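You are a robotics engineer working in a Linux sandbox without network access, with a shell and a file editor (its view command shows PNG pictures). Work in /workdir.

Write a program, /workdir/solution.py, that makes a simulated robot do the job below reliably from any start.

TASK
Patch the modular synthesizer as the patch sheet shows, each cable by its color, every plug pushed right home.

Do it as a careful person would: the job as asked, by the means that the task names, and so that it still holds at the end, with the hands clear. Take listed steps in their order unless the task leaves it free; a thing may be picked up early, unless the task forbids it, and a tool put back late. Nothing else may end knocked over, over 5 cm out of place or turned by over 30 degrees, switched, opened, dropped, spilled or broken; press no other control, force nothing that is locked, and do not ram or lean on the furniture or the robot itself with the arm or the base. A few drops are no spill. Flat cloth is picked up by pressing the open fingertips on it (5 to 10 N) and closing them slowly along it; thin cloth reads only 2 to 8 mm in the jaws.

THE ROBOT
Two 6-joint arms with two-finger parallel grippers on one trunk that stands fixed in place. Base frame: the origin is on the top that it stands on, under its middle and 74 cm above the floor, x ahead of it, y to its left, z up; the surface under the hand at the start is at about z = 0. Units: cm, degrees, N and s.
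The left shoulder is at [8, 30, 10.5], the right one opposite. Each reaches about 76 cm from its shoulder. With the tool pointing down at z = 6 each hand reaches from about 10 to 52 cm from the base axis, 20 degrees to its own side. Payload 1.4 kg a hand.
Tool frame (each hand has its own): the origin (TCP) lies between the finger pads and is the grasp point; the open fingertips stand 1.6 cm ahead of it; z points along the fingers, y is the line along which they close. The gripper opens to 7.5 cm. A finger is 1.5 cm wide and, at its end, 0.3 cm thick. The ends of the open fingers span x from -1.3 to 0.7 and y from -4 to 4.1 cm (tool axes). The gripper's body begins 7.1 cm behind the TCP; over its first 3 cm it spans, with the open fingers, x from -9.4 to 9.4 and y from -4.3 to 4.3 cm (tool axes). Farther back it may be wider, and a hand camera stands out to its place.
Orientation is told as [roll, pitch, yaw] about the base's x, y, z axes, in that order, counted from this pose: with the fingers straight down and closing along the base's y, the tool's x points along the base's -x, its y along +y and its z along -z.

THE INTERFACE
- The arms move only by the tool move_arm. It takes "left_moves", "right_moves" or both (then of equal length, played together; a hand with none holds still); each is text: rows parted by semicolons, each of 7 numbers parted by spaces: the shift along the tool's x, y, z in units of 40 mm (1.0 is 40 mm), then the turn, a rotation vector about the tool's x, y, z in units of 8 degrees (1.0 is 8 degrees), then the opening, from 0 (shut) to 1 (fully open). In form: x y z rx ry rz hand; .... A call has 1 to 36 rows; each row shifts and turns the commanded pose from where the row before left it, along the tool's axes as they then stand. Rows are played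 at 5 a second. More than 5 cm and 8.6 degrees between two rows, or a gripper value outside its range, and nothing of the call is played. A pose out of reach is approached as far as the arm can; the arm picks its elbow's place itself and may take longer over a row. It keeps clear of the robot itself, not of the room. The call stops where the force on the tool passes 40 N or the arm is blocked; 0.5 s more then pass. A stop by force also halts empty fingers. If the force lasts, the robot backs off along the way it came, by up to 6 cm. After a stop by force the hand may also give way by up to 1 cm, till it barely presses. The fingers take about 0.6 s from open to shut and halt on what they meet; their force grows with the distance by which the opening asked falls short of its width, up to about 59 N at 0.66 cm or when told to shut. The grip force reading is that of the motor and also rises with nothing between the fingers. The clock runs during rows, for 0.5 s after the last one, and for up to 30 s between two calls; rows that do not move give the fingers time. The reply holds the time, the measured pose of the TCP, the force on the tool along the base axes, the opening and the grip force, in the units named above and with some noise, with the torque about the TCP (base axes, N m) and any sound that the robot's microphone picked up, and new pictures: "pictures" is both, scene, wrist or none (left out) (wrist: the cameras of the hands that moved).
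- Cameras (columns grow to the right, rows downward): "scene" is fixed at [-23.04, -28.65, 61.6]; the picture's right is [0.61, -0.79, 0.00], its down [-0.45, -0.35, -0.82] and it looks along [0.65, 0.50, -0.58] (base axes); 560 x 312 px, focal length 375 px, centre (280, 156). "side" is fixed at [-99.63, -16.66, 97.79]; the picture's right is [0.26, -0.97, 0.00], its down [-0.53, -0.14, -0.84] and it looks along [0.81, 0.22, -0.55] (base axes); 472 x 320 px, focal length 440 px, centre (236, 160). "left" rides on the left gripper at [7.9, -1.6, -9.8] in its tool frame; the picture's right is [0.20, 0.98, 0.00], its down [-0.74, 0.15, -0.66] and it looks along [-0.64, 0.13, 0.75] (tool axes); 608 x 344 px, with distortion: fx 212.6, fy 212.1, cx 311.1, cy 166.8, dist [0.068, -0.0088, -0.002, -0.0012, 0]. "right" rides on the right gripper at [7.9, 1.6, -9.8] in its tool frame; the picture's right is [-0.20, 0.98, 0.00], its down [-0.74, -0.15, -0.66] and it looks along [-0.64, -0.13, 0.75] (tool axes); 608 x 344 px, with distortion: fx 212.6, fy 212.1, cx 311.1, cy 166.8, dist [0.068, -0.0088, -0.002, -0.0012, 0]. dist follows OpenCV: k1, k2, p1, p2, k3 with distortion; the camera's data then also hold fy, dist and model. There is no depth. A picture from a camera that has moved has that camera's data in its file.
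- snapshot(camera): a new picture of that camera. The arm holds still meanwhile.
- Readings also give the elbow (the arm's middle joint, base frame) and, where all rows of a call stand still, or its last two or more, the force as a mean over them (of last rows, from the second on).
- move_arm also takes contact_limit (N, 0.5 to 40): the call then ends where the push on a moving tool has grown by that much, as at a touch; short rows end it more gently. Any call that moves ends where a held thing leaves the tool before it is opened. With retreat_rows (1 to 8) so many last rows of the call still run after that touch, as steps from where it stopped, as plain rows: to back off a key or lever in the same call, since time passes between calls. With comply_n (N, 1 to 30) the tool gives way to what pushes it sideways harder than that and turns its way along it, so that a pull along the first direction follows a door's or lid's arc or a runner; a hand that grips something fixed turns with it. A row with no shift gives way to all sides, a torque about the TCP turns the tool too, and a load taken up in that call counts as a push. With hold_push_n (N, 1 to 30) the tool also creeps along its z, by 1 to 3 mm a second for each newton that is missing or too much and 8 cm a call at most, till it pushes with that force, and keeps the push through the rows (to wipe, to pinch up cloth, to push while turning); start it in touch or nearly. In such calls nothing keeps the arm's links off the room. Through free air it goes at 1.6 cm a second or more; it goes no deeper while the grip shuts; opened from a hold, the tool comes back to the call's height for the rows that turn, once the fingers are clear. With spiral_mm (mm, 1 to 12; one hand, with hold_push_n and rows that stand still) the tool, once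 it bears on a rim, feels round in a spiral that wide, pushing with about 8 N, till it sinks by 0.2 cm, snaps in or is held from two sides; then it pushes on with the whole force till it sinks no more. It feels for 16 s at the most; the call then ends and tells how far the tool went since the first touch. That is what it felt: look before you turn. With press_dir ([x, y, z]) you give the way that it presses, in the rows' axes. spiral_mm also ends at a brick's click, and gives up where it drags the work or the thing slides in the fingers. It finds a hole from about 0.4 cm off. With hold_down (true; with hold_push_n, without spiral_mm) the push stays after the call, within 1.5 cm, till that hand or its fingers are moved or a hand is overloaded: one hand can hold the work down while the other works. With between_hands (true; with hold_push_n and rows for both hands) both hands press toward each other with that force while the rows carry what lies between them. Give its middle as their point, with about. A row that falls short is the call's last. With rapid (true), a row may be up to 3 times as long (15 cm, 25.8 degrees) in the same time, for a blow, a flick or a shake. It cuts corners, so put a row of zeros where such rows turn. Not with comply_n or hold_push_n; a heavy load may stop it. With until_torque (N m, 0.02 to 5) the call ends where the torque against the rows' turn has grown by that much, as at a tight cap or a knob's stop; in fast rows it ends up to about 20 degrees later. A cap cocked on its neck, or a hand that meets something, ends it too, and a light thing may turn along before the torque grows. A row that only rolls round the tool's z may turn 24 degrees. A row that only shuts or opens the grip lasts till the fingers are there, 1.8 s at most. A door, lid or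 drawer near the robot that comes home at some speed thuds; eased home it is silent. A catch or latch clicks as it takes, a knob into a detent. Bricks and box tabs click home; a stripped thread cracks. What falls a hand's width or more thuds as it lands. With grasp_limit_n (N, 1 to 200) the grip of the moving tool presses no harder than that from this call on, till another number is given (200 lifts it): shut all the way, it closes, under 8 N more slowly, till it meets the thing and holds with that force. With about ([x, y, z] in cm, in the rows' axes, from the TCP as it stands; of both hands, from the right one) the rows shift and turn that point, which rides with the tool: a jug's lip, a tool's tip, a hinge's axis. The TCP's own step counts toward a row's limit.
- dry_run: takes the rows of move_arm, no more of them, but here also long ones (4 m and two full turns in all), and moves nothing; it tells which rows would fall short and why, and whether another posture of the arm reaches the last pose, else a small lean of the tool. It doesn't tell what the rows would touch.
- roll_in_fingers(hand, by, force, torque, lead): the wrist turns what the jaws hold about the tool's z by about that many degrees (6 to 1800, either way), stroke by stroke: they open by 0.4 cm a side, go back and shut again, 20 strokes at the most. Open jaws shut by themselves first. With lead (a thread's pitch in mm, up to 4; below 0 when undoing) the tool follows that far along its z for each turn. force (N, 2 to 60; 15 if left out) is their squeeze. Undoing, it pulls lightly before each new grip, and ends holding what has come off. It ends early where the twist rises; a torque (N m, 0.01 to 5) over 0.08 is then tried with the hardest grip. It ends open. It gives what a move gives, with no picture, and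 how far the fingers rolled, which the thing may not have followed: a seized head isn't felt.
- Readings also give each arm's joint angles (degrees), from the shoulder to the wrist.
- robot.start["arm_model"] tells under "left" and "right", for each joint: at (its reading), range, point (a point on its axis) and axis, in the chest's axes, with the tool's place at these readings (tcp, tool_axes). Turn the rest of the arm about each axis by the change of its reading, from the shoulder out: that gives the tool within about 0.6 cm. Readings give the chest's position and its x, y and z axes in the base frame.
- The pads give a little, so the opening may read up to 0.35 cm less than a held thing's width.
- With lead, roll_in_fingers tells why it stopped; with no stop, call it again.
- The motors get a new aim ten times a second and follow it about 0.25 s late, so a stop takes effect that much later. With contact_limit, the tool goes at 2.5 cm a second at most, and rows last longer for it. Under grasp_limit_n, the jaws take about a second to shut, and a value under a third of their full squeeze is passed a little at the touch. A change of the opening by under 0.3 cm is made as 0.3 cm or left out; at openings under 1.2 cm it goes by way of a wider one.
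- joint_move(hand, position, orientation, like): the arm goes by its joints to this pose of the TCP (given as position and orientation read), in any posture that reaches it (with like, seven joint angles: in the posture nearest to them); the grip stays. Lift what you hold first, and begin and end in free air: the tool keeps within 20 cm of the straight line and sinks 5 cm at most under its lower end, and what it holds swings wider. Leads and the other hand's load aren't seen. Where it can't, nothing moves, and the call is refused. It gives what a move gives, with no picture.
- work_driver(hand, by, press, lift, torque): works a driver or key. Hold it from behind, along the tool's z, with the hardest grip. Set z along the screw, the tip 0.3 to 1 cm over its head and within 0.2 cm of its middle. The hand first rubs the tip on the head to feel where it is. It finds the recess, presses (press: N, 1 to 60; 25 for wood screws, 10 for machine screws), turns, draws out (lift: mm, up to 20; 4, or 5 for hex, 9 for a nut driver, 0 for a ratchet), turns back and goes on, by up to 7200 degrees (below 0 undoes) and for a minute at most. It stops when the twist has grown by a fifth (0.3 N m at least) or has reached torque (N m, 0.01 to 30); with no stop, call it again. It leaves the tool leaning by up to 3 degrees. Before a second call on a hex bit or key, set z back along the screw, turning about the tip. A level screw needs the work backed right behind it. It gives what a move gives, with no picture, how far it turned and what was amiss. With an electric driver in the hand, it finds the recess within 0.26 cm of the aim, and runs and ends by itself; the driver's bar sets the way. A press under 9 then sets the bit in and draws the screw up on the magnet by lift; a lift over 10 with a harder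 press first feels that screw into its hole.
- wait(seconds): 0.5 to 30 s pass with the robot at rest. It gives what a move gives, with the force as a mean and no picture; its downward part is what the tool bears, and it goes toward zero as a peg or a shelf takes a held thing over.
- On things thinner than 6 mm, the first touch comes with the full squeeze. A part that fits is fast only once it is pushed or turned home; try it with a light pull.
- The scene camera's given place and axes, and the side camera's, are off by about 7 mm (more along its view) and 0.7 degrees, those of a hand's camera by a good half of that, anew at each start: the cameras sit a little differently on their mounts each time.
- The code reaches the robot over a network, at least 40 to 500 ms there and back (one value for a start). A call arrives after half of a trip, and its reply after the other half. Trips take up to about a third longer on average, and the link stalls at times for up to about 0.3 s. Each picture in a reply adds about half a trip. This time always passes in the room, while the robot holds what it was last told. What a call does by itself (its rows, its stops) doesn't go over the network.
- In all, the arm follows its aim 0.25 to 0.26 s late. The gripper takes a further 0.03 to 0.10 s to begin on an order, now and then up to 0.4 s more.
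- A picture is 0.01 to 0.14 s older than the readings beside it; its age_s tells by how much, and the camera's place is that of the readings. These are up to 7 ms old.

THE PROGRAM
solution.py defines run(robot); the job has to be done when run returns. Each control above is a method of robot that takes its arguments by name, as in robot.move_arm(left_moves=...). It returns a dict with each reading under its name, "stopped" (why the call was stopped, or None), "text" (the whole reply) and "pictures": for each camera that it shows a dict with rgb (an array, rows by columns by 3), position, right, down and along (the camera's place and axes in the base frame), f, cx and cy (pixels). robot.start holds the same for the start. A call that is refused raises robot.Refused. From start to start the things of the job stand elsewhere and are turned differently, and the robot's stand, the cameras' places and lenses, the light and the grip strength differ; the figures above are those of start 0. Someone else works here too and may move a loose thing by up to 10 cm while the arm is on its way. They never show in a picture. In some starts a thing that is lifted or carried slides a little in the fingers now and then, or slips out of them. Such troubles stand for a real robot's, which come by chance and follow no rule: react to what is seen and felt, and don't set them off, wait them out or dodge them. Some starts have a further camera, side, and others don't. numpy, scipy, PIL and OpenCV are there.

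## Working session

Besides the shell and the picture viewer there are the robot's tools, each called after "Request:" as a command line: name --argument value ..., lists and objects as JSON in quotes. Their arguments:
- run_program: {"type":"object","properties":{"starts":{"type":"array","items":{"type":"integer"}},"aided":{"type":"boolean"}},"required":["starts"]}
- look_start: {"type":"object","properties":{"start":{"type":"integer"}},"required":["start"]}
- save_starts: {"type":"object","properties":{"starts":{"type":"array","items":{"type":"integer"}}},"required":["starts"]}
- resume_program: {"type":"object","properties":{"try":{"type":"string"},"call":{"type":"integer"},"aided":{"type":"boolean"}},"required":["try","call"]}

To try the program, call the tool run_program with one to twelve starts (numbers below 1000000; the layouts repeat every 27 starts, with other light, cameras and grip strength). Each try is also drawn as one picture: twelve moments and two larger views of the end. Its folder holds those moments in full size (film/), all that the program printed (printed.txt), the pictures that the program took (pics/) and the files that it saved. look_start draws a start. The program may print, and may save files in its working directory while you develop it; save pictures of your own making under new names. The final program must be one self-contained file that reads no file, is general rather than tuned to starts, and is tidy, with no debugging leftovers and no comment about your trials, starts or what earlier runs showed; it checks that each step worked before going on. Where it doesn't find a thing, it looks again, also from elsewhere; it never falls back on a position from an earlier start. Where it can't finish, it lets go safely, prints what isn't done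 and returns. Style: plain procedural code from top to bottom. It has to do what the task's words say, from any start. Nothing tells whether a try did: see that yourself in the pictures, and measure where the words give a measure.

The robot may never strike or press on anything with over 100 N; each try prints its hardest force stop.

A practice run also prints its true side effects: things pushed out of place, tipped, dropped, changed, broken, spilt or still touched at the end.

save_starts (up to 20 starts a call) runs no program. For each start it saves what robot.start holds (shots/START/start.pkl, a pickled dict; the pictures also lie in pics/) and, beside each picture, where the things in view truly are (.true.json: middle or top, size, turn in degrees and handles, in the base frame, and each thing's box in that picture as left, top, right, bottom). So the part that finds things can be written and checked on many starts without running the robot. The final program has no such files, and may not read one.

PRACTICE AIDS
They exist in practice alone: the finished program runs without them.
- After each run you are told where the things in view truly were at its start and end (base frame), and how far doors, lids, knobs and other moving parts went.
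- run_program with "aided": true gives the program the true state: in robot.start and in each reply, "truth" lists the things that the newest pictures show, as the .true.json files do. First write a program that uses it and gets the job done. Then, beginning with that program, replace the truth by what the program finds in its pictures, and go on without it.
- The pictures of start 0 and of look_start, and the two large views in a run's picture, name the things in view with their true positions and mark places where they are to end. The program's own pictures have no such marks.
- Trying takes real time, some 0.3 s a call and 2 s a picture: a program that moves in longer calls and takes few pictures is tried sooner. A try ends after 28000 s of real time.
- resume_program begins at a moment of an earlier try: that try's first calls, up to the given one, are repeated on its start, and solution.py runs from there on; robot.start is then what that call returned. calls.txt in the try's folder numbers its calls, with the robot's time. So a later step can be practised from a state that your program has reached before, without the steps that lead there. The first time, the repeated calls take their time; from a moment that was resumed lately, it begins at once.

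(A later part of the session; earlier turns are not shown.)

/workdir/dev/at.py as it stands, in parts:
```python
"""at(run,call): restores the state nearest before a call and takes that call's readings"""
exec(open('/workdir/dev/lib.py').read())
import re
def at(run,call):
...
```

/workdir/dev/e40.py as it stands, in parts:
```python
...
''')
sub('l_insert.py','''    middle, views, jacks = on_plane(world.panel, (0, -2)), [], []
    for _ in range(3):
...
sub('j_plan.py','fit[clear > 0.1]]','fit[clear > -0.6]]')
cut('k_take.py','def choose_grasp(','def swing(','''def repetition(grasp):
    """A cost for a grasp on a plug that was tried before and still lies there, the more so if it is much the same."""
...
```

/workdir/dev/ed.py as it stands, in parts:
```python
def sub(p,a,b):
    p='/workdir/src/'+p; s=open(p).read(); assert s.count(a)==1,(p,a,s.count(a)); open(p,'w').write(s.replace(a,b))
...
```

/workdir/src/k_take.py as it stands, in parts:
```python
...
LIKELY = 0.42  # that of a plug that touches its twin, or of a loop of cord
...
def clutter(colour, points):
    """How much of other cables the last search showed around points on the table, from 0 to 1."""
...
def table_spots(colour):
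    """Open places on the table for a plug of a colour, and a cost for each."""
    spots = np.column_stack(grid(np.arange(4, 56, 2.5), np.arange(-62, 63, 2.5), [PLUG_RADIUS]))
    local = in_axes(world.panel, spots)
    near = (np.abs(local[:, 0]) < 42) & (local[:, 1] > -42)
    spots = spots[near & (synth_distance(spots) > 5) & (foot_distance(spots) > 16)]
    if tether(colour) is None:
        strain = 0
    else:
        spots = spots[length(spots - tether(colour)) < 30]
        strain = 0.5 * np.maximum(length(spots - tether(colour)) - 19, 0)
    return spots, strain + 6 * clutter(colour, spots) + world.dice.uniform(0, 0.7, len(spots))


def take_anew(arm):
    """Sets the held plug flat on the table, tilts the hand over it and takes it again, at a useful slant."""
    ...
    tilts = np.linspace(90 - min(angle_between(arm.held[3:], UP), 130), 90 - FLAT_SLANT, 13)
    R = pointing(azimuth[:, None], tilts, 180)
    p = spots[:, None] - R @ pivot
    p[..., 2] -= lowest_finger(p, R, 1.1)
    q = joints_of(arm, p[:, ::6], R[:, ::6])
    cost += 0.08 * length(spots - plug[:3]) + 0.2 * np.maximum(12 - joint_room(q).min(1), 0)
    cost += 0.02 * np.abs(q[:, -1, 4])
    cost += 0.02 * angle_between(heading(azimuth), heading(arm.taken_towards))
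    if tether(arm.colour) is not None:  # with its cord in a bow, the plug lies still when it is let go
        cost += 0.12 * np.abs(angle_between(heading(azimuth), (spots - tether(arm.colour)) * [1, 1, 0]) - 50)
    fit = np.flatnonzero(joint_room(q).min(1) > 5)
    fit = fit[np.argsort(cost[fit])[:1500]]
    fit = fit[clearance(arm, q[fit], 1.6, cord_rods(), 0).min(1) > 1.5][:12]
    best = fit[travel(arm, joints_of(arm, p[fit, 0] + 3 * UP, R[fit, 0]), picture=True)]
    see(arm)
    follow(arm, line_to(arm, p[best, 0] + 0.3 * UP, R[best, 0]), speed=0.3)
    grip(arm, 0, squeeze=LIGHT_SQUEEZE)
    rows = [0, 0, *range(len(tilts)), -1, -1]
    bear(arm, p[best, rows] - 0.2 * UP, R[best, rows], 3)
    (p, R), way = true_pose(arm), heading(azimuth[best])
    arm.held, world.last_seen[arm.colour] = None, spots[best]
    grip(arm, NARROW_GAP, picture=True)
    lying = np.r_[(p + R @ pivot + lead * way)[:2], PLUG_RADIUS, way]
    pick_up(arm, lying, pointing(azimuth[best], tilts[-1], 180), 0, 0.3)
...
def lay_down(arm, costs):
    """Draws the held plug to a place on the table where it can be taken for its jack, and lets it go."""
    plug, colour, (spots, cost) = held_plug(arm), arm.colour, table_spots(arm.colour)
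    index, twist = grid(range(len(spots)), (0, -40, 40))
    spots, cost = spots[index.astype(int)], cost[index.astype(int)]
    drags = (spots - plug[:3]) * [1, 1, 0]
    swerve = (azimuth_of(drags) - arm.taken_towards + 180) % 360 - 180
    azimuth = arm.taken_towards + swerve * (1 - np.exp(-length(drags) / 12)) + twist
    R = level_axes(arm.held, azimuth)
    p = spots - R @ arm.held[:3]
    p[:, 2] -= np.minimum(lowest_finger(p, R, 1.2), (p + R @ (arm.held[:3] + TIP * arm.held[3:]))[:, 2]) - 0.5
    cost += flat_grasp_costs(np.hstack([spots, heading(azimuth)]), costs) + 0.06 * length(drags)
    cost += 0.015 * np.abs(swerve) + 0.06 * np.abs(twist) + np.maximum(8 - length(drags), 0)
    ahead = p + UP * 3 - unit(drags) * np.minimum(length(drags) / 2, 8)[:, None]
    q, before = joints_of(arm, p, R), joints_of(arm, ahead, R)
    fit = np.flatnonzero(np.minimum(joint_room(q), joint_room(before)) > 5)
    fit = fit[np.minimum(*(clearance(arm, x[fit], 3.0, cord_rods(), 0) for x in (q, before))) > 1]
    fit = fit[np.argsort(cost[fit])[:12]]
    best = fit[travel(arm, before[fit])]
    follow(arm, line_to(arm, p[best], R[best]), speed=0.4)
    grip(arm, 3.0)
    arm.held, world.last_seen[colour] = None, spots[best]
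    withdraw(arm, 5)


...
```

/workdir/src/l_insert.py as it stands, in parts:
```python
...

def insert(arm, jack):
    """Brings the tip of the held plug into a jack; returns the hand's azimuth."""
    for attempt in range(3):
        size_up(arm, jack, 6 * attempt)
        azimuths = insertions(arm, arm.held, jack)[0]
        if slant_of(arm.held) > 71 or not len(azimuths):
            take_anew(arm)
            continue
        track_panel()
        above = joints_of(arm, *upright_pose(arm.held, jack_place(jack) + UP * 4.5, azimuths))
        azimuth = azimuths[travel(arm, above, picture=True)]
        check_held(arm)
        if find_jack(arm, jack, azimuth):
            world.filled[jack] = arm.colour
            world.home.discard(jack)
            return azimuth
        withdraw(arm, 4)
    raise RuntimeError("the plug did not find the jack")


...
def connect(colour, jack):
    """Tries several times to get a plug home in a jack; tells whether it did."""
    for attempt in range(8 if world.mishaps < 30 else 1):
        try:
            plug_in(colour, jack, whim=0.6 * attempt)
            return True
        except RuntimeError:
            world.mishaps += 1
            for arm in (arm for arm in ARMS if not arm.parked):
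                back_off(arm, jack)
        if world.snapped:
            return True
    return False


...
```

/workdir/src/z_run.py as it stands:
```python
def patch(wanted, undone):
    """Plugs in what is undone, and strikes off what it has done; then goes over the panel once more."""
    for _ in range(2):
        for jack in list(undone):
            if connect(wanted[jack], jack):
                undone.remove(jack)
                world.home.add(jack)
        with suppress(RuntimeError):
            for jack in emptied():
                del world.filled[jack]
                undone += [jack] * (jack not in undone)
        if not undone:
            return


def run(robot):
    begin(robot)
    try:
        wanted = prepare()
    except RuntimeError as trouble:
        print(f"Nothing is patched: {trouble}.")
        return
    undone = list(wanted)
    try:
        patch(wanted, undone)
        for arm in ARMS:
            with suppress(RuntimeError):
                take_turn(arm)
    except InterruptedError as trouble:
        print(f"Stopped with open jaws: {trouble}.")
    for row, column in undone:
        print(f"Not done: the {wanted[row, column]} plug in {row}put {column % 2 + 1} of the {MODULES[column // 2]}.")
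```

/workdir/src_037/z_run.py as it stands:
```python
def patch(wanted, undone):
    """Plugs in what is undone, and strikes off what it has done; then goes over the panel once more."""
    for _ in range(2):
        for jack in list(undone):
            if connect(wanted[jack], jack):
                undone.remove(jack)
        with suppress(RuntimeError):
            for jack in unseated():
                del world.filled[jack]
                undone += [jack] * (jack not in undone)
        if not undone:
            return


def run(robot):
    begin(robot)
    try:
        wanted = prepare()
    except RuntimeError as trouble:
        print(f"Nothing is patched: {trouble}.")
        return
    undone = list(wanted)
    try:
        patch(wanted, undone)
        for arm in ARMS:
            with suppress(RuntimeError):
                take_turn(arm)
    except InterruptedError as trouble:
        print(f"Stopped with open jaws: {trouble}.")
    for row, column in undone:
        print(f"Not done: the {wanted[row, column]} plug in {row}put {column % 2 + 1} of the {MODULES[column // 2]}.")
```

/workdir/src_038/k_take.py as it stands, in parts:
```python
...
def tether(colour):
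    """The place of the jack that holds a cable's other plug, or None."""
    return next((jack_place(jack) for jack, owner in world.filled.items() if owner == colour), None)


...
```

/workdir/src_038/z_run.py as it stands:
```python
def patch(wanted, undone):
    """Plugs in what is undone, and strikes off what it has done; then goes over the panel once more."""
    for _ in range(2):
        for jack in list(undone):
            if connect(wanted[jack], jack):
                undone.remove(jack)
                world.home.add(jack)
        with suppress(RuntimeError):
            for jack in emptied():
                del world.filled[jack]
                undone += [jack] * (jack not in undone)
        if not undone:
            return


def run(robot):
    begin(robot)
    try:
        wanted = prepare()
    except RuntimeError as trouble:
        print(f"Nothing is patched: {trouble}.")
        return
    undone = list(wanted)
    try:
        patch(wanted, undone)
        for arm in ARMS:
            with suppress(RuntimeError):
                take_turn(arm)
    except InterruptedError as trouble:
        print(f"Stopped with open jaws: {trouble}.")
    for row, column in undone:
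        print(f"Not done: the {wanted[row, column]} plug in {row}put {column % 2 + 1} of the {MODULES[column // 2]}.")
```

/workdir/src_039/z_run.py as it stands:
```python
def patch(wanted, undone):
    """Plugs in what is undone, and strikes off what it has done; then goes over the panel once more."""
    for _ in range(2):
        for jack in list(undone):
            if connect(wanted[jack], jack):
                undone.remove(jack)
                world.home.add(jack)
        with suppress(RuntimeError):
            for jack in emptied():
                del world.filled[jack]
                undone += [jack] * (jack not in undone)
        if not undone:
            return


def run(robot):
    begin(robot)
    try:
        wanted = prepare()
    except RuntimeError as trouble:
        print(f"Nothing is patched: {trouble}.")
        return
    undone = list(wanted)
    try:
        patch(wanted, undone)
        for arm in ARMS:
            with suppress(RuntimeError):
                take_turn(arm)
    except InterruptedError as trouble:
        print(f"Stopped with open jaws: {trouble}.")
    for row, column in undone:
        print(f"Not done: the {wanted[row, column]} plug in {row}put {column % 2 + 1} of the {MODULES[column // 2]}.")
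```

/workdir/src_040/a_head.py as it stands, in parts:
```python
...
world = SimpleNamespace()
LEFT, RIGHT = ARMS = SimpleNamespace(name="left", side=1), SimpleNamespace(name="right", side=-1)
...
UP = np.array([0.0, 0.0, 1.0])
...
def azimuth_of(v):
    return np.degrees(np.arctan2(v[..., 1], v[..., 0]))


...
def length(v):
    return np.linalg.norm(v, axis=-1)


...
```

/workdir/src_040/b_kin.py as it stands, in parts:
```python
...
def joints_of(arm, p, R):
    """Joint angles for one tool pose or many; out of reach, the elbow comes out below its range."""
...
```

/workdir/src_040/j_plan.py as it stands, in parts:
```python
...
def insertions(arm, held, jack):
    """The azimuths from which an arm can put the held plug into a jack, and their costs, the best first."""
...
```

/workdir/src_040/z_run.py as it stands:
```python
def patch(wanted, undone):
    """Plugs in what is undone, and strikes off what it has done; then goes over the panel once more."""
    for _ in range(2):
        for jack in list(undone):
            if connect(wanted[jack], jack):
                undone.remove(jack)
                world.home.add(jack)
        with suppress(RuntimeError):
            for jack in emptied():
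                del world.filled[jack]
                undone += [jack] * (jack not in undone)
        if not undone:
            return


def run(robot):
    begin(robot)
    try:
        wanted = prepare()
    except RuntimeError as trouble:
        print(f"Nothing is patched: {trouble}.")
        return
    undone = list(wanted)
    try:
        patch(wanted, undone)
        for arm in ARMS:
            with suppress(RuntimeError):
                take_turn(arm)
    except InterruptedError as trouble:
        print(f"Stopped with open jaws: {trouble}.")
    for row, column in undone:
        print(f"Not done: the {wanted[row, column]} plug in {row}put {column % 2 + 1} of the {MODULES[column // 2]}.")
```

```bash
cd /workdir && cat > /tmp/e42.py <<'EOF'
import sys; sys.path.insert(0,'/workdir/dev')
from ed import sub, cut
sub('k_take.py','''    """Open places on the table for a plug of a colour, and a cost for each."""''','''    """Open places on the table for a plug of a colour, and a cost for each; more where it was set down in vain."""''')
sub('k_take.py','''    return spots, strain + 6 * clutter(colour, spots) + world.dice.uniform(0, 0.7, len(spots))''',
'''    used = sum(3 * np.exp(-(length(spots - spot) / 9) ** 2) for spot in world.used_spots)
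    return spots, strain + used + 6 * clutter(colour, spots) + world.dice.uniform(0, 0.7, len(spots))''')
sub('k_take.py','''with its cord in a bow, the plug lies still when it is let go''','''with its cord in a slight bow, the plug lies still when it is let go''')
sub('k_take.py','''* [1, 1, 0]) - 50)''','''* [1, 1, 0]) - 35)''')
sub('k_take.py','''    best = fit[travel(arm, joints_of(arm, p[fit, 0] + 3 * UP, R[fit, 0]), picture=True)]
''','''    best = fit[travel(arm, joints_of(arm, p[fit, 0] + 3 * UP, R[fit, 0]), picture=True)]
    world.used_spots.append(spots[best])
''')
sub('k_take.py','''    best = fit[travel(arm, before[fit])]
''','''    best = fit[travel(arm, before[fit])]
    world.used_spots.append(spots[best])
''')
sub('l_insert.py','''    for attempt in range(8 if''','''    world.used_spots = []
    for attempt in range(8 if''')
sub('l_insert.py','''def insert(arm, jack):''','''def insert(arm, jack, whim):''')
sub('l_insert.py','''        azimuths = insertions(arm, arm.held, jack)[0]
''','''        azimuths, costs = insertions(arm, arm.held, jack)
        azimuths = azimuths[np.argsort(costs + world.dice.uniform(0, 2 * whim + attempt, len(costs)))]
''')
sub('l_insert.py','insert(arm, jack)\n        stand_up','insert(arm, jack, whim)\n        stand_up')
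EOF
python3 /tmp/e42.py; awk 'length>120{print FILENAME": "FNR}' src/*.py
cat > dev/t85.py <<'EOF'
exec(open('/workdir/dev/at.py').read())
class Stop(Exception): pass
at('041_start73',128); world.used_spots=[]; world.search_views=[]; arm=RIGHT
arm.held=np.array([0.33,0,0.83,1,0,0.]); arm.colour='white'; arm.taken_towards=-152.
import inspect
def travel(arm,goals,picture=False): return 0
def see(arm):
    f=inspect.currentframe().f_back.f_locals; b=f['best']; print(f['spots'][b],f['azimuth'][b],round(f['cost'][b],1),'d',round(float(length(f['spots'][b]-tether('white')))),'bow',round(float(azimuth_of(f['spots'][b]-tether('white')))-f['azimuth'][b])%360); raise Stop
for k in range(8):
    try: take_anew(arm)
    except Stop: pass
EOF
python3 dev/t85.py; cat dev/lib.py | head -20
```

```text
[ 44.  -37.    0.6] 270.0 4.9 d 20 bow 314
[ 36.5 -19.5   0.6] 135.0 6.1 d 22 bow 35
[ 36.5 -34.5   0.6] 240.0 7.5 d 25 bow 328
[ 54.  -44.5   0.6] 270.0 7.9 d 22 bow 349
[ 44.  -42.    0.6] 270.0 9.2 d 24 bow 323
[ 41.5 -22.    0.6] 120.0 8.8 d 17 bow 56
[ 29.  -27.    0.6] 150.0 11.2 d 30 bow 37
[ 31.5 -12.    0.6] 120.0 11.8 d 29 bow 37
import glob,pickle,json,time,sys
import numpy as np
np.set_printoptions(suppress=True,linewidth=200,precision=2)
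for f in sorted(glob.glob('/workdir/src/[a-y]_*.py')): exec(compile(open(f).read(),f,'exec'))
from sheet import montage
def load(s): return pickle.load(open(f'/workdir/shots/{s}/start.pkl','rb'))
def truth(s):
    T={}
    for f in glob.glob(f'/workdir/shots/{s}/pics/*true.json'):
        for t in json.load(open(f))['things']: T[t['name'],tuple(t['centre'])]=t
    return list(T.values())
def show(ims,cols=3,scale=1,labels=None): cv2.imwrite('/workdir/view/m.png',montage([i[...,::-1] if i.ndim==3 else np.dstack([i]*3) for i in ims],cols,scale,labels))
def runlog(d):
    """calls of a logged run, with pictures loaded lazily"""
    import os
    d=d if d.startswith('/') else glob.glob(f'/workdir/runs/{d}*')[0]
    L=pickle.load(open(d+'/log.pkl','rb')); files=sorted(f for f in glob.glob(d+'/pics/*.png') if not os.path.basename(f).startswith('000'))
    files.sort(key=lambda f:int(os.path.basename(f).split('_')[0])); k=0
    for e in L:
        if e[0]=='call':
```

```bash
cd /workdir && python3 dev/build.py src/z_run.py dev/hooks.py && python3 dev/dry2.py 19 300 && python3 dev/dry2.py 2 200 && rm -rf src_042 && cp -r src src_042
```

```text
2194 lines
cpu 12 calls 375
bear  => 
[365 t763] ## bear  => 
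[369 t766] heard snap
[369 t766] push_in [right [in 9]] -> None
[369 t766] ## push_in  => 
[370 t769] plug_in [white [in 9]] -> None
[370 t769] connect [white [in 9]] -> True
[373 t785] emptied [] -> []
[374 t791] park [right] -> None
[375 t792] park [left] -> None

cpu 12 calls 312
> 
[307 t716] plug_in [white [in 9]] -> None
[307 t716] connect [white [in 9]] -> True
[309 t719] heard snap
[310 t726] emptied [] -> []
[311 t732] park [right] -> None
[312 t734] park [left] -> None
```

Request:
run_program --starts '[83,84,86,87,88,89,90,92,93,97,99,100]' --aided true

```text
start 83: the program ran to its end; ended at 1548 s after 555 calls; force stops 1, the hardest at 52 N; side effects: none; picture: runs/042_start83/film.png
truly, at the start (base frame, cm): yellow patch cable middle [29.4, -9.0, 1.9]; yellow plug middle [24.5, 0.5, 0.6], turned -111.0 degrees; yellow plug middle [23.2, -3.0, 0.6], turned -110.0 degrees; red patch cable middle [28.5, 22.2, 0.3]; red plug middle [17.2, 22.2, 0.6], turned -80.0 degrees; red plug middle [17.8, 18.4, 0.6], turned -80.0 degrees; green patch cable middle [28.1, 8.6, 0.3]; green plug middle [15.5, 11.0, 0.6], turned -92.0 degrees; green plug middle [15.3, 7.2, 0.6], turned -92.0 degrees; blue patch cable middle [23.9, -52.7, 0.3]; blue plug middle [13.7, -47.7, 0.6], turned -106.0 degrees; blue plug middle [12.6, -51.4, 0.6], turned -106.0 degrees; white patch cable middle [26.6, -41.2, 0.3]; white plug middle [15.7, -38.6, 0.6], turned -67.0 degrees; white plug middle [17.2, -42.1, 0.6], turned -67.0 degrees; modular synthesizer middle [38.2, -20.7, 3.2], turned -86.0 degrees
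truly, at the end (base frame, cm): yellow patch cable middle [33.3, -9.1, 8.1]; yellow plug middle [37.3, -11.3, 6.2], turned -93.0 degrees; yellow plug middle [32.9, -4.0, 6.2], turned -53.0 degrees; red patch cable middle [37.7, -10.1, 10.8]; red plug middle [37.8, -18.9, 6.2], turned -123.0 degrees; red plug middle [33.4, -11.6, 6.2], turned -92.0 degrees; green patch cable middle [41.7, -15.2, 11.1]; green plug middle [38.3, -26.4, 6.2], turned -118.0 degrees; green plug middle [33.1, -7.6, 6.2], turned -68.0 degrees; blue patch cable middle [41.9, -25.3, 11.9]; blue plug middle [33.9, -19.1, 6.2], turned -71.0 degrees; blue plug middle [38.8, -34.0, 6.2], turned -19.0 degrees; white patch cable middle [34.2, -32.8, 6.4]; white plug middle [39.1, -37.7, 6.2], turned 117.0 degrees; white plug middle [34.4, -26.7, 6.2], turned 100.0 degrees
cpu 65 calls 555

start 84: the program ran to its end; ended at 1398 s after 527 calls; force stops 0; side effects: none; picture: runs/042_start84/film.png
truly, at the start (base frame, cm): yellow patch cable middle [28.2, -4.9, 0.3]; red patch cable middle [17.0, 20.9, 0.3]; red plug middle [8.0, 14.0, 0.6], turned -43.0 degrees; red plug middle [10.8, 11.5, 0.6], turned -43.0 degrees; green patch cable middle [17.6, 5.2, 0.3]; green plug middle [8.5, -3.8, 0.6], turned -37.0 degrees; green plug middle [11.6, -6.1, 0.6], turned -37.0 degrees; blue patch cable middle [55.0, -47.9, 0.3]; blue plug middle [44.6, -52.5, 0.6], turned -57.0 degrees; blue plug middle [46.7, -55.6, 0.6], turned -57.0 degrees; white patch cable middle [51.8, -39.2, 0.3]; white plug middle [41.7, -42.6, 0.6], turned -24.0 degrees; white plug middle [45.2, -44.2, 0.6], turned -24.0 degrees; modular synthesizer middle [46.2, -18.6, 3.2], turned -41.0 degrees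; patch sheet middle [68.4, -11.5, 13.3], turned -47.0 degrees
truly, at the end (base frame, cm): yellow patch cable middle [37.7, -6.0, 7.7]; yellow plug middle [38.7, -12.9, 6.2], turned -5.0 degrees; red patch cable middle [44.7, -15.2, 9.2]; red plug middle [44.5, -17.8, 6.2], turned 137.0 degrees; red plug middle [36.2, -15.9, 6.2], turned -90.0 degrees; green patch cable middle [44.1, -18.3, 9.2]; green plug middle [50.3, -22.8, 6.2], turned 141.0 degrees; green plug middle [33.1, -13.3, 6.2], turned -71.0 degrees; blue patch cable middle [52.5, -19.4, 11.8]; blue plug middle [42.0, -20.8, 6.2], turned -61.0 degrees; blue plug middle [56.0, -27.7, 6.2], turned -33.0 degrees; white patch cable middle [57.8, -29.9, 8.0]; white plug middle [47.8, -25.7, 6.2], turned -78.0 degrees; white plug middle [58.8, -30.0, 6.2], turned -49.0 degrees
cpu 54 calls 527

start 86: the program ran to its end; ended at 1995 s after 627 calls; force stops 0; side effects: none; picture: runs/042_start86/film.png
truly, at the start (base frame, cm): yellow patch cable middle [31.2, 25.2, 0.3]; yellow plug middle [22.1, 19.1, 0.6], turned -58.0 degrees; red patch cable middle [36.6, 43.5, 0.3]; red plug middle [25.3, 43.8, 0.6], turned -82.0 degrees; red plug middle [25.8, 40.0, 0.6], turned -82.0 degrees; green patch cable middle [46.0, 23.5, 0.3]; green plug middle [33.6, 24.9, 0.6], turned -95.0 degrees; green plug middle [33.3, 21.1, 0.6], turned -95.0 degrees; blue patch cable middle [52.5, -29.5, 0.3]; blue plug middle [41.4, -32.0, 0.6], turned -67.0 degrees; blue plug middle [42.9, -35.5, 0.6], turned -67.0 degrees; white patch cable middle [36.1, -17.3, 0.3]; white plug middle [25.7, -12.7, 0.6], turned -80.0 degrees; white plug middle [26.4, -16.4, 0.6], turned -80.0 degrees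; modular synthesizer middle [49.9, 1.1, 3.2], turned -91.0 degrees; patch sheet middle [66.4, 0.0, 13.3], turned -90.0 degrees
truly, at the end (base frame, cm): yellow patch cable middle [45.1, 14.7, 6.3]; yellow plug middle [45.9, 18.2, 6.2], turned -96.0 degrees; yellow plug middle [49.7, 10.5, 6.2], turned 24.0 degrees; red patch cable middle [50.9, 11.1, 9.9]; red plug middle [49.5, 2.9, 6.2], turned -139.0 degrees; red plug middle [45.8, 10.6, 6.2], turned -118.0 degrees; green patch cable middle [48.2, 7.2, 8.5]; green plug middle [45.8, 14.6, 6.2], turned -12.0 degrees; green plug middle [49.4, -4.7, 6.2], turned -80.0 degrees; blue patch cable middle [53.0, -2.9, 11.1]; blue plug middle [45.6, 3.0, 6.2], turned -49.0 degrees; blue plug middle [49.3, -12.2, 6.2], turned 21.0 degrees; white patch cable middle [53.4, -11.4, 10.8]; white plug middle [45.5, -4.6, 6.2], turned -137.0 degrees; white plug middle [49.2, -15.8, 6.2], turned -83.0 degrees
cpu 82 calls 627

start 87: the program ran to its end; ended at 1330 s after 486 calls; force stops 0; side effects: none; picture: runs/042_start87/film.png
truly, at the start (base frame, cm): yellow patch cable middle [23.8, -10.0, 0.3]; yellow plug middle [14.7, -13.8, 0.6], turned -82.0 degrees; yellow plug middle [15.3, -17.6, 0.6], turned -82.0 degrees; red patch cable middle [10.5, -2.2, 0.3]; red plug middle [3.6, -10.4, 0.6], turned -44.0 degrees; red plug middle [6.4, -13.0, 0.6], turned -44.0 degrees; green patch cable middle [22.9, 8.7, 0.3]; green plug middle [14.1, -0.5, 0.6], turned -35.0 degrees; green plug middle [17.2, -2.7, 0.6], turned -35.0 degrees; blue patch cable middle [51.8, -44.0, 0.3]; blue plug middle [40.8, -46.6, 0.6], turned -67.0 degrees; blue plug middle [42.3, -50.1, 0.6], turned -67.0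 degrees; white patch cable middle [55.7, -37.4, 0.4]; white plug middle [45.7, -39.1, 0.6], turned -24.0 degrees; white plug middle [49.2, -40.7, 0.6], turned -24.0 degrees; patch sheet middle [59.4, -1.9, 13.3], turned -46.0 degrees
truly, at the end (base frame, cm): yellow patch cable middle [41.3, -11.1, 8.4]; yellow plug middle [39.9, -11.7, 6.2], turned -77.0 degrees; yellow plug middle [31.7, -9.2, 6.2], turned -67.0 degrees; red patch cable middle [43.8, -9.7, 8.4]; red plug middle [45.3, -17.0, 6.2], turned -55.0 degrees; red plug middle [37.1, -14.5, 6.2], turned -77.0 degrees; green patch cable middle [46.1, -12.2, 11.3]; green plug middle [50.7, -22.3, 6.2], turned 139.0 degrees; green plug middle [34.3, -11.7, 6.2], turned -58.0 degrees; blue patch cable middle [53.5, -19.3, 11.2]; blue plug middle [42.6, -19.8, 6.2], turned -68.0 degrees; blue plug middle [56.2, -27.6, 6.2], turned -50.0 degrees; white patch cable middle [53.9, -30.2, 7.0]; white plug middle [58.8, -30.1, 6.2], turned -54.0 degrees; white plug middle [48.0, -25.1, 6.2], turned -77.0 degrees
cpu 64 calls 486

start 88: the program ran to its end; ended at 1301 s after 457 calls; force stops 0; side effects: none; picture: runs/042_start88/film.png
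truly, at the start (base frame, cm): yellow patch cable middle [41.4, 20.0, 0.3]; yellow plug middle [31.0, 20.7, 0.6], turned -102.0 degrees; yellow plug middle [30.3, 17.0, 0.6], turned -102.0 degrees; red patch cable middle [32.0, 40.8, 0.3]; red plug middle [20.7, 40.9, 0.6], turned -81.0 degrees; red plug middle [21.3, 37.2, 0.6], turned -81.0 degrees; green patch cable middle [29.9, 29.5, 0.3]; green plug middle [17.8, 25.1, 0.6], turned -61.0 degrees; green plug middle [19.7, 21.7, 0.6], turned -61.0 degrees; blue patch cable middle [54.8, -36.5, 0.3]; blue plug middle [44.1, -32.9, 0.6], turned -99.0 degrees; blue plug middle [43.5, -36.6, 0.6], turned -99.0 degrees; white patch cable middle [42.3, -22.8, 0.3]; white plug middle [33.9, -17.0, 0.6], turned -68.0 degrees; white plug middle [35.3, -20.5, 0.6], turned -68.0 degrees; modular synthesizer middle [49.2, -1.4, 3.2], turned -91.0 degrees
truly, at the end (base frame, cm): yellow patch cable middle [44.9, 12.1, 7.3]; yellow plug middle [45.2, 15.7, 6.2], turned -93.0 degrees; yellow plug middle [48.9, 8.0, 6.2], turned -126.0 degrees; red patch cable middle [46.2, 9.0, 9.2]; red plug middle [48.8, 0.4, 6.2], turned -154.0 degrees; red plug middle [45.1, 8.1, 6.2], turned -102.0 degrees; green patch cable middle [45.6, 5.7, 8.0]; green plug middle [48.7, -7.2, 6.2], turned -168.0 degrees; blue patch cable middle [53.0, -6.1, 11.9]; blue plug middle [44.9, 0.5, 6.2], turned -62.0 degrees; blue plug middle [48.6, -14.8, 6.2], turned -65.0 degrees; white patch cable middle [48.5, -17.3, 7.6]; white plug middle [44.8, -7.1, 6.2], turned -72.0 degrees; white plug middle [48.5, -18.4, 6.2], turned -92.0 degrees
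cpu 49 calls 457

start 89: the program ran to its end; ended at 1349 s after 499 calls; force stops 0; side effects: none; picture: runs/042_start89/film.png
truly, at the start (base frame, cm): yellow patch cable middle [53.4, 14.4, 0.3]; yellow plug middle [42.9, 18.4, 0.6], turned -104.0 degrees; yellow plug middle [42.0, 14.7, 0.6], turned -104.0 degrees; red patch cable middle [53.3, 36.3, 0.3]; red plug middle [42.4, 33.4, 0.6], turned -65.0 degrees; red plug middle [44.0, 29.9, 0.6], turned -65.0 degrees; green patch cable middle [40.8, 27.2, 0.3]; green plug middle [27.8, 27.6, 0.6], turned -69.0 degrees; green plug middle [29.1, 24.1, 0.6], turned -69.0 degrees; blue patch cable middle [35.3, -40.6, 0.3]; blue plug middle [25.0, -35.9, 0.6], turned -105.0 degrees; blue plug middle [24.0, -39.5, 0.6], turned -105.0 degrees; white patch cable middle [34.6, -29.4, 0.3]; white plug middle [27.5, -20.3, 0.6], turned -114.0 degrees; white plug middle [26.0, -23.7, 0.6], turned -114.0 degrees; modular synthesizer middle [46.6, -11.0, 3.2], turned -99.0 degrees
truly, at the end (base frame, cm): yellow patch cable middle [52.4, 3.5, 8.3]; yellow plug middle [44.9, 6.5, 6.2], turned -112.0 degrees; yellow plug middle [47.6, -1.6, 6.2], turned -87.0 degrees; red patch cable middle [46.2, -2.7, 8.9]; red plug middle [43.8, -1.0, 6.3], turned -104.0 degrees; red plug middle [46.4, -9.1, 6.2], turned -58.0 degrees; green patch cable middle [44.6, -1.9, 8.1]; green plug middle [44.4, 2.9, 6.2], turned -100.0 degrees; green plug middle [45.3, -16.6, 6.2], turned 69.0 degrees; blue patch cable middle [49.8, -16.2, 10.7]; blue plug middle [42.6, -8.5, 6.2], turned -64.0 degrees; blue plug middle [44.1, -24.1, 6.2], turned -69.0 degrees; white patch cable middle [42.7, -24.0,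 7.6]; white plug middle [43.6, -27.7, 6.2], turned -130.0 degrees; white plug middle [41.4, -16.0, 6.2], turned -66.0 degrees
cpu 60 calls 499

start 90: the program ran to its end; ended at 1182 s after 443 calls; force stops 0; side effects: none; picture: runs/042_start90/film.png
truly, at the start (base frame, cm): yellow patch cable middle [30.8, -1.1, 0.3]; yellow plug middle [22.5, -5.6, 0.6], turned -82.0 degrees; yellow plug middle [23.1, -9.4, 0.6], turned -82.0 degrees; red patch cable middle [15.7, -3.4, 0.3]; red plug middle [7.0, -9.2, 0.6], turned -63.0 degrees; red plug middle [8.7, -12.6, 0.6], turned -63.0 degrees; green patch cable middle [21.6, -3.3, 0.3]; green plug middle [14.6, -13.4, 0.6], turned -36.0 degrees; green plug middle [17.7, -15.6, 0.6], turned -36.0 degrees; blue patch cable middle [51.7, -44.0, 0.3]; blue plug middle [46.7, -54.2, 0.6], turned -16.0 degrees; blue plug middle [50.3, -55.3, 0.6], turned -16.0 degrees; white patch cable middle [52.1, -35.7, 0.4]; white plug middle [41.5, -38.4, 0.6], turned -35.0 degrees; white plug middle [44.6, -40.5, 0.6], turned -34.0 degrees; modular synthesizer middle [48.1, -14.5, 3.2], turned -45.0 degrees
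truly, at the end (base frame, cm): yellow patch cable middle [41.8, -8.2, 8.4]; yellow plug middle [41.1, -8.2, 6.2], turned -119.0 degrees; yellow plug middle [33.0, -5.6, 6.3], turned -88.0 degrees; red patch cable middle [41.0, -13.1, 7.1]; red plug middle [38.4, -11.0, 6.2], turned -56.0 degrees; green patch cable middle [47.7, -14.4, 9.3]; green plug middle [35.5, -8.1, 6.2], turned -55.0 degrees; blue patch cable middle [50.2, -19.3, 8.5]; blue plug middle [43.8, -16.3, 6.2], turned -65.0 degrees; white patch cable middle [57.6, -26.0, 8.1]; white plug middle [60.0, -26.7, 6.2], turned -73.0 degrees; white plug middle [49.2, -21.6, 6.2], turned -68.0 degrees
cpu 52 calls 443

start 92: the program ran to its end; ended at 1765 s after 607 calls; force stops 0; side effects: none; picture: runs/042_start92/film.png
truly, at the start (base frame, cm): yellow patch cable middle [40.7, 33.3, 0.3]; yellow plug middle [31.6, 40.1, 0.6], turned -117.0 degrees; yellow plug middle [29.9, 36.7, 0.6], turned -117.0 degrees; red patch cable middle [54.3, 44.2, 0.3]; red plug middle [50.4, 54.8, 0.6], turned -150.0 degrees; red plug middle [47.1, 52.9, 0.6], turned -150.0 degrees; green patch cable middle [52.2, 30.2, 0.3]; green plug middle [48.1, 42.0, 0.6], turned -158.0 degrees; green plug middle [44.6, 40.6, 0.6], turned -158.0 degrees; blue patch cable middle [18.8, -21.9, 0.3]; blue plug middle [15.1, -11.2, 0.6], turned -151.0 degrees; blue plug middle [11.8, -13.0, 0.6], turned -151.0 degrees; white patch cable middle [24.6, -10.0, 0.3]; white plug middle [17.0, -1.7, 0.6], turned -128.0 degrees; modular synthesizer middle [38.5, 9.6, 3.2], turned -136.0 degrees; patch sheet middle [54.8, -1.4, 13.3], turned -141.0 degrees
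truly, at the end (base frame, cm): yellow patch cable middle [52.6, 18.4, 11.7]; yellow plug middle [47.6, 24.6, 6.2], turned -95.0 degrees; yellow plug middle [44.9, 16.5, 6.2], turned -60.0 degrees; red patch cable middle [46.1, 13.0, 8.5]; red plug middle [42.2, 19.3, 6.2], turned -144.0 degrees; red plug middle [39.5, 11.2, 6.2], turned -87.0 degrees; green patch cable middle [38.6, 17.4, 7.8]; green plug middle [45.0, 22.1, 6.2], turned -113.0 degrees; green plug middle [34.1, 5.8, 6.2], turned -43.0 degrees; blue patch cable middle [37.8, 4.9, 8.7]; blue plug middle [36.8, 13.9, 6.2], turned -131.0 degrees; blue plug middle [28.7, 0.5, 6.2], turned 15.0 degrees; white patch cable middle [29.6, 1.1, 8.7]; white plug middle [26.2, -2.0, 6.2], turned 55.0 degrees; white plug middle [31.4, 8.6, 6.2], turned -130.0 degrees
cpu 72 calls 607

start 93: the program ran to its end; ended at 1206 s after 459 calls; force stops 0; side effects: none; picture: runs/042_start93/film.png
truly, at the start (base frame, cm): yellow patch cable middle [24.6, -4.6, 0.3]; yellow plug middle [18.0, -10.3, 0.6], turned -76.0 degrees; yellow plug middle [18.9, -13.9, 0.6], turned -76.0 degrees; red patch cable middle [10.8, 4.8, 0.5]; red plug middle [7.5, -5.8, 0.6], turned -11.0 degrees; red plug middle [11.3, -6.5, 0.6], turned -11.0 degrees; green patch cable middle [23.3, 18.5, 0.3]; green plug middle [15.3, 8.5, 0.6], turned -30.0 degrees; green plug middle [18.6, 6.6, 0.6], turned -30.0 degrees; blue patch cable middle [54.3, -38.8, 0.3]; blue plug middle [44.8, -45.3, 0.6], turned -22.0 degrees; blue plug middle [48.3, -46.7, 0.6], turned -22.0 degrees; white patch cable middle [50.2, -32.6, 0.3]; white plug middle [40.7, -35.4, 0.6], turned -18.0 degrees; white plug middle [44.3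, -36.6, 0.6], turned -18.0 degrees; modular synthesizer middle [45.9, -11.8, 3.2], turned -48.0 degrees
truly, at the end (base frame, cm): yellow patch cable middle [39.5, 0.7, 8.2]; yellow plug middle [39.3, -5.1, 6.2], turned -45.0 degrees; yellow plug middle [31.3, -2.1, 6.2], turned -52.0 degrees; red patch cable middle [42.2, -3.7, 8.6]; red plug middle [44.4, -10.8, 6.2], turned -71.0 degrees; red plug middle [36.4, -7.7, 6.2], turned -45.0 degrees; green patch cable middle [38.0, -8.2, 8.2]; green plug middle [49.5, -16.4, 6.2], turned -85.0 degrees; green plug middle [33.7, -4.8, 6.2], turned -26.0 degrees; blue patch cable middle [53.3, -14.7, 10.9]; blue plug middle [41.5, -13.4, 6.2], turned -57.0 degrees; blue plug middle [54.6, -22.1, 6.2], turned -84.0 degrees; white patch cable middle [56.1, -24.4, 7.3]; white plug middle [46.6, -19.0, 6.2], turned -82.0 degrees; white plug middle [57.0, -24.8, 6.4], turned -64.0 degrees
cpu 48 calls 459

start 97: the program ran to its end; ended at 1459 s after 546 calls; force stops 2, the hardest at 40 N; side effects: none; picture: runs/042_start97/film.png
truly, at the start (base frame, cm): yellow patch cable middle [27.0, -17.3, 0.3]; yellow plug middle [17.9, -24.0, 0.6], turned -44.0 degrees; yellow plug middle [20.5, -26.5, 0.6], turned -45.0 degrees; red patch cable middle [10.6, -2.9, 0.3]; green patch cable middle [23.3, 16.1, 0.3]; green plug middle [19.0, 4.1, 0.6], turned -11.0 degrees; green plug middle [22.7, 3.3, 0.6], turned -11.0 degrees; blue patch cable middle [69.6, -41.6, 0.3]; blue plug middle [63.2, -51.0, 0.6], turned -24.0 degrees; blue plug middle [66.7, -52.6, 0.6], turned -24.0 degrees; white patch cable middle [55.4, -42.3, 0.3]; white plug middle [44.8, -46.3, 0.6], turned -60.0 degrees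; white plug middle [46.8, -49.6, 0.6], turned -60.0 degrees; patch sheet middle [53.6, 1.4, 13.3], turned -46.0 degrees; modular synthesizer middle [48.5, -17.3, 3.2], turned -46.0 degrees
truly, at the end (base frame, cm): yellow patch cable middle [40.9, -3.9, 9.6]; yellow plug middle [41.6, -10.8, 6.2], turned 104.0 degrees; yellow plug middle [33.6, -8.0, 6.3], turned -47.0 degrees; red patch cable middle [47.5, -15.3, 8.6]; red plug middle [46.9, -16.3, 6.2], turned 166.0 degrees; red plug middle [38.9, -13.5, 6.2], turned -65.0 degrees; green patch cable middle [41.5, -13.2, 8.8]; green plug middle [36.1, -10.7, 6.2], turned -32.0 degrees; green plug middle [52.2, -21.7, 6.2], turned 92.0 degrees; blue patch cable middle [54.4, -22.8, 14.5]; blue plug middle [44.1, -19.0, 6.2], turned -40.0 degrees; blue plug middle [57.5, -27.2, 6.2], turned -18.0 degrees; white patch cable middle [58.5, -29.1, 8.4]; white plug middle [49.4, -24.4, 6.2], turned -55.0 degrees; white plug middle [60.0, -29.8, 6.2], turned -1.0 degrees
cpu 64 calls 546

start 99: the program ran to its end; ended at 59 s after 14 calls; force stops 0; side effects: none; picture: runs/042_start99/film.png
truly, at the start (base frame, cm): yellow patch cable middle [34.2, 18.9, 0.3]; yellow plug middle [24.2, 13.6, 0.6], turned -50.0 degrees; yellow plug middle [26.6, 10.5, 0.6], turned -52.0 degrees; red patch cable middle [47.0, 29.2, 0.4]; red plug middle [38.4, 36.7, 0.6], turned -117.0 degrees; red plug middle [36.2, 32.8, 0.6], turned -121.0 degrees; green patch cable middle [43.3, 29.0, 0.4]; green plug middle [30.6, 27.4, 0.6], turned -74.0 degrees; green plug middle [31.6, 23.8, 0.6], turned -75.0 degrees; blue patch cable middle [53.2, -47.0, 0.3]; blue plug middle [42.2, -44.1, 0.6],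 turned -95.0 degrees; blue plug middle [41.9, -47.9, 0.6], turned -95.0 degrees; white patch cable middle [33.0, -32.6, 0.3]; white plug middle [24.2, -25.5, 0.6], turned -120.0 degrees; white plug middle [22.3, -28.7, 0.6], turned -120.0 degrees; modular synthesizer middle [49.0, -5.3, 3.2], turned -89.0 degrees
truly, at the end (base frame, cm): yellow patch cable middle [34.2, 18.9, 0.3]; yellow plug middle [24.2, 13.6, 0.6], turned -50.0 degrees; yellow plug middle [26.6, 10.5, 0.6], turned -52.0 degrees; red patch cable middle [47.0, 29.2, 0.4]; red plug middle [38.4, 36.7, 0.6], turned -117.0 degrees; red plug middle [36.2, 32.8, 0.6], turned -121.0 degrees; green patch cable middle [43.3, 29.0, 0.4]; green plug middle [30.6, 27.4, 0.6], turned -74.0 degrees; green plug middle [31.6, 23.8, 0.6], turned -75.0 degrees; blue patch cable middle [53.2, -47.0, 0.3]; blue plug middle [42.2, -44.1, 0.6], turned -95.0 degrees; blue plug middle [41.9, -47.9, 0.6], turned -95.0 degrees; white patch cable middle [33.0, -32.6, 0.3]; white plug middle [24.2, -25.5, 0.6], turned -120.0 degrees; white plug middle [22.3, -28.7, 0.6], turned -120.0 degrees; modular synthesizer middle [49.0, -5.3, 3.2], turned -89.0 degrees
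Nothing is patched: the panel is not to be seen.
cpu 3 calls 14

start 100: the program ran to its end; ended at 1418 s after 477 calls; force stops 0; side effects: none; picture: runs/042_start100/film.png
truly, at the start (base frame, cm): yellow patch cable middle [25.1, 1.7, 0.4]; yellow plug middle [18.1, -7.2, 0.6], turned -26.0 degrees; yellow plug middle [21.5, -9.0, 0.6], turned -31.0 degrees; red patch cable middle [8.9, 3.5, 0.3]; red plug middle [5.3, -6.5, 0.6], turned -25.0 degrees; red plug middle [8.8, -8.1, 0.6], turned -25.0 degrees; green patch cable middle [24.6, 8.7, 0.3]; green plug middle [12.1, 6.0, 0.6], turned -72.0 degrees; green plug middle [12.8, 4.3, 0.6], turned -75.0 degrees; blue patch cable middle [67.7, -42.3, 0.3]; blue plug middle [56.7, -45.3, 0.6], turned -65.0 degrees; blue plug middle [58.3, -48.7, 0.6], turned -65.0 degrees; white patch cable middle [52.3, -35.2, 0.3]; white plug middle [41.1, -37.2, 0.6], turned -70.0 degrees; white plug middle [42.4, -40.8, 0.6], turned -70.0 degrees; modular synthesizer middle [46.8, -10.6, 3.2], turned -49.0 degrees
truly, at the end (base frame, cm): yellow patch cable middle [34.7, -1.8, 8.9]; yellow plug middle [32.4, -0.6, 6.2], turned -81.0 degrees; yellow plug middle [40.3, -3.7, 6.2], turned -64.0 degrees; red patch cable middle [38.2, -3.1, 9.7]; red plug middle [45.3, -9.5, 6.2], turned -45.0 degrees; red plug middle [37.4, -6.3, 6.2], turned -65.0 degrees; green patch cable middle [38.9, -6.6, 9.1]; green plug middle [34.8, -3.3, 6.2], turned -102.0 degrees; green plug middle [50.3, -15.2, 6.2], turned -133.0 degrees; blue patch cable middle [53.3, -12.3, 9.0]; blue plug middle [42.4, -12.0, 6.2], turned -51.0 degrees; blue plug middle [55.3, -20.9, 6.2], turned -21.0 degrees; white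 patch cable middle [57.2, -17.7, 9.2]; white plug middle [47.4, -17.8, 6.2], turned -69.0 degrees; white plug middle [57.7, -23.7, 6.2], turned -17.0 degrees
cpu 49 calls 477
```

```bash
cd /workdir; cat runs/042_start99/notes.txt | cut -c1-200 | head -40; echo; n=$(wc -l < runs/042_start93/notes.txt); tail -32 runs/042_start93/notes.txt | grep -v "   see" | cut -c1-210
```

```text
[0 t0] panel_near [view- [ 62.64  -0.57 -87.  ]] -> None 
[1 t6] park [right] -> None
[2 t13]    see left - [0. 0. 0.] 0.00
[3 t15]    see left - [0. 0. 0.] 0.00
[5 t24]    see left - [0. 0. 0.] 0.00
[6 t26]    see left - [0. 0. 0.] 0.00
[8 t36]    see left - [0. 0. 0.] 0.00
[9 t38]    see left - [0. 0. 0.] 0.00
[11 t48]    see left - [0. 0. 0.] 0.00
[12 t49]    see left - [0. 0. 0.] 0.00
[14 t59]    see left - [0. 0. 0.] 0.00
[14 t59] calibrate [left] RAISED the panel is not to be seen

[425 t1104] ## take_anew z4.1 al-90 sd-2 ht1 slant89/90 w1.04 F-1 g60 => z4.5 al-97 sd-4 ht35 slant62/56 w1.06 F0 g60
[425 t1104] >> insert [right [in 9] 0.00]
[428 t1122] park [left] -> None
[428 t1122]    watched 0.83 slant 56->63.7 along 0.07 face -0.16 tilt 55/54
[429 t1122] panel_near [view- [ 46.34 -11.76 -48.04]] -> [ 46.31 -11.76 -48.  ] [-0.04  0.    0.04]
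[430 t1125] check_held [right] -> None [ 0.56 -0.13  1.41  0.9  -0.    0.44] [([46.6, -19.0, 6.2], -82.0, 0), ([56.7, -24.7, 11.7], -64.0, 1)]
[433 t1131] set_down [right [ 56.66 -24.2    5.  ] 33.73] -> [ 56.58 -24.07   4.79] rel [ 0.01  1.15 -0.21] z7.6 al-2 sd0 [([56.5, -23.8, 7.6], -64.0, 2)]
[439 t1146] set_down [right [ 57.13 -25.08   4.79] 33.73] -> [ 57.14 -24.98   4.19] rel [-0.04  0.08 -0.81] z6.9 al-1 sd0 [([57.0, -24.7, 6.9], -64.0, 1)]
[439 t1146] find_jack [right [in 9] 33.73] -> True
[439 t1146] insert [right [in 9] 0.00] -> 33.73
[441 t1152] ## bear z6.9 al-1 sd0 ht63 slant64/63 w1.12 F-1 g16 => z6.6 al-0 sd0 ht61 slant61/63 w1.12 F9 g15
[443 t1157] ## bear z6.6 al-0 sd0 ht62 slant62/63 w1.12 F1 g16 => z6.6 al-3 sd0 ht29 slant32/63 w1.12 F2 g16
[446 t1163] ## bear z6.6 al-3 sd0 ht29 slant32/29 w1.08 F0 g28 => z6.6 al-2 sd0 ht29 slant31/29 w1.1 F9 g29
[447 t1168] ## bear z6.6 al-2 sd0 ht29 slant31/29 w1.1 F9 g29 => z6.4 al-2 sd0 ht28 slant30/29 w1.08 F16 g29
[449 t1175] ## bear z6.4 al-2 sd0 ht27 slant29/29 w1.1 F23 g28 => z6.3 al-2 sd0 ht27 slant29/29 w1.1 F22 g29
[450 t1175] STOP stopped in row 4 (right hand): the arm was blocked; the commanded pose is now the measured one []
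[450 t1175] heard snap
[452 t1178] push_in [right [in 9]] -> None
[452 t1178] ## push_in z6.6 al-3 sd0 ht29 slant32/29 w1.12 F-1 g16 => z6.4 al-2 sd0 ht27 slant29/0 w2.6 F3 g0
[454 t1181] plug_in [white [in 9]] -> None
[454 t1181] connect [white [in 9]] -> True
[457 t1199] emptied [] -> []
[458 t1205] park [right] -> None
[459 t1206] park [left] -> None
```

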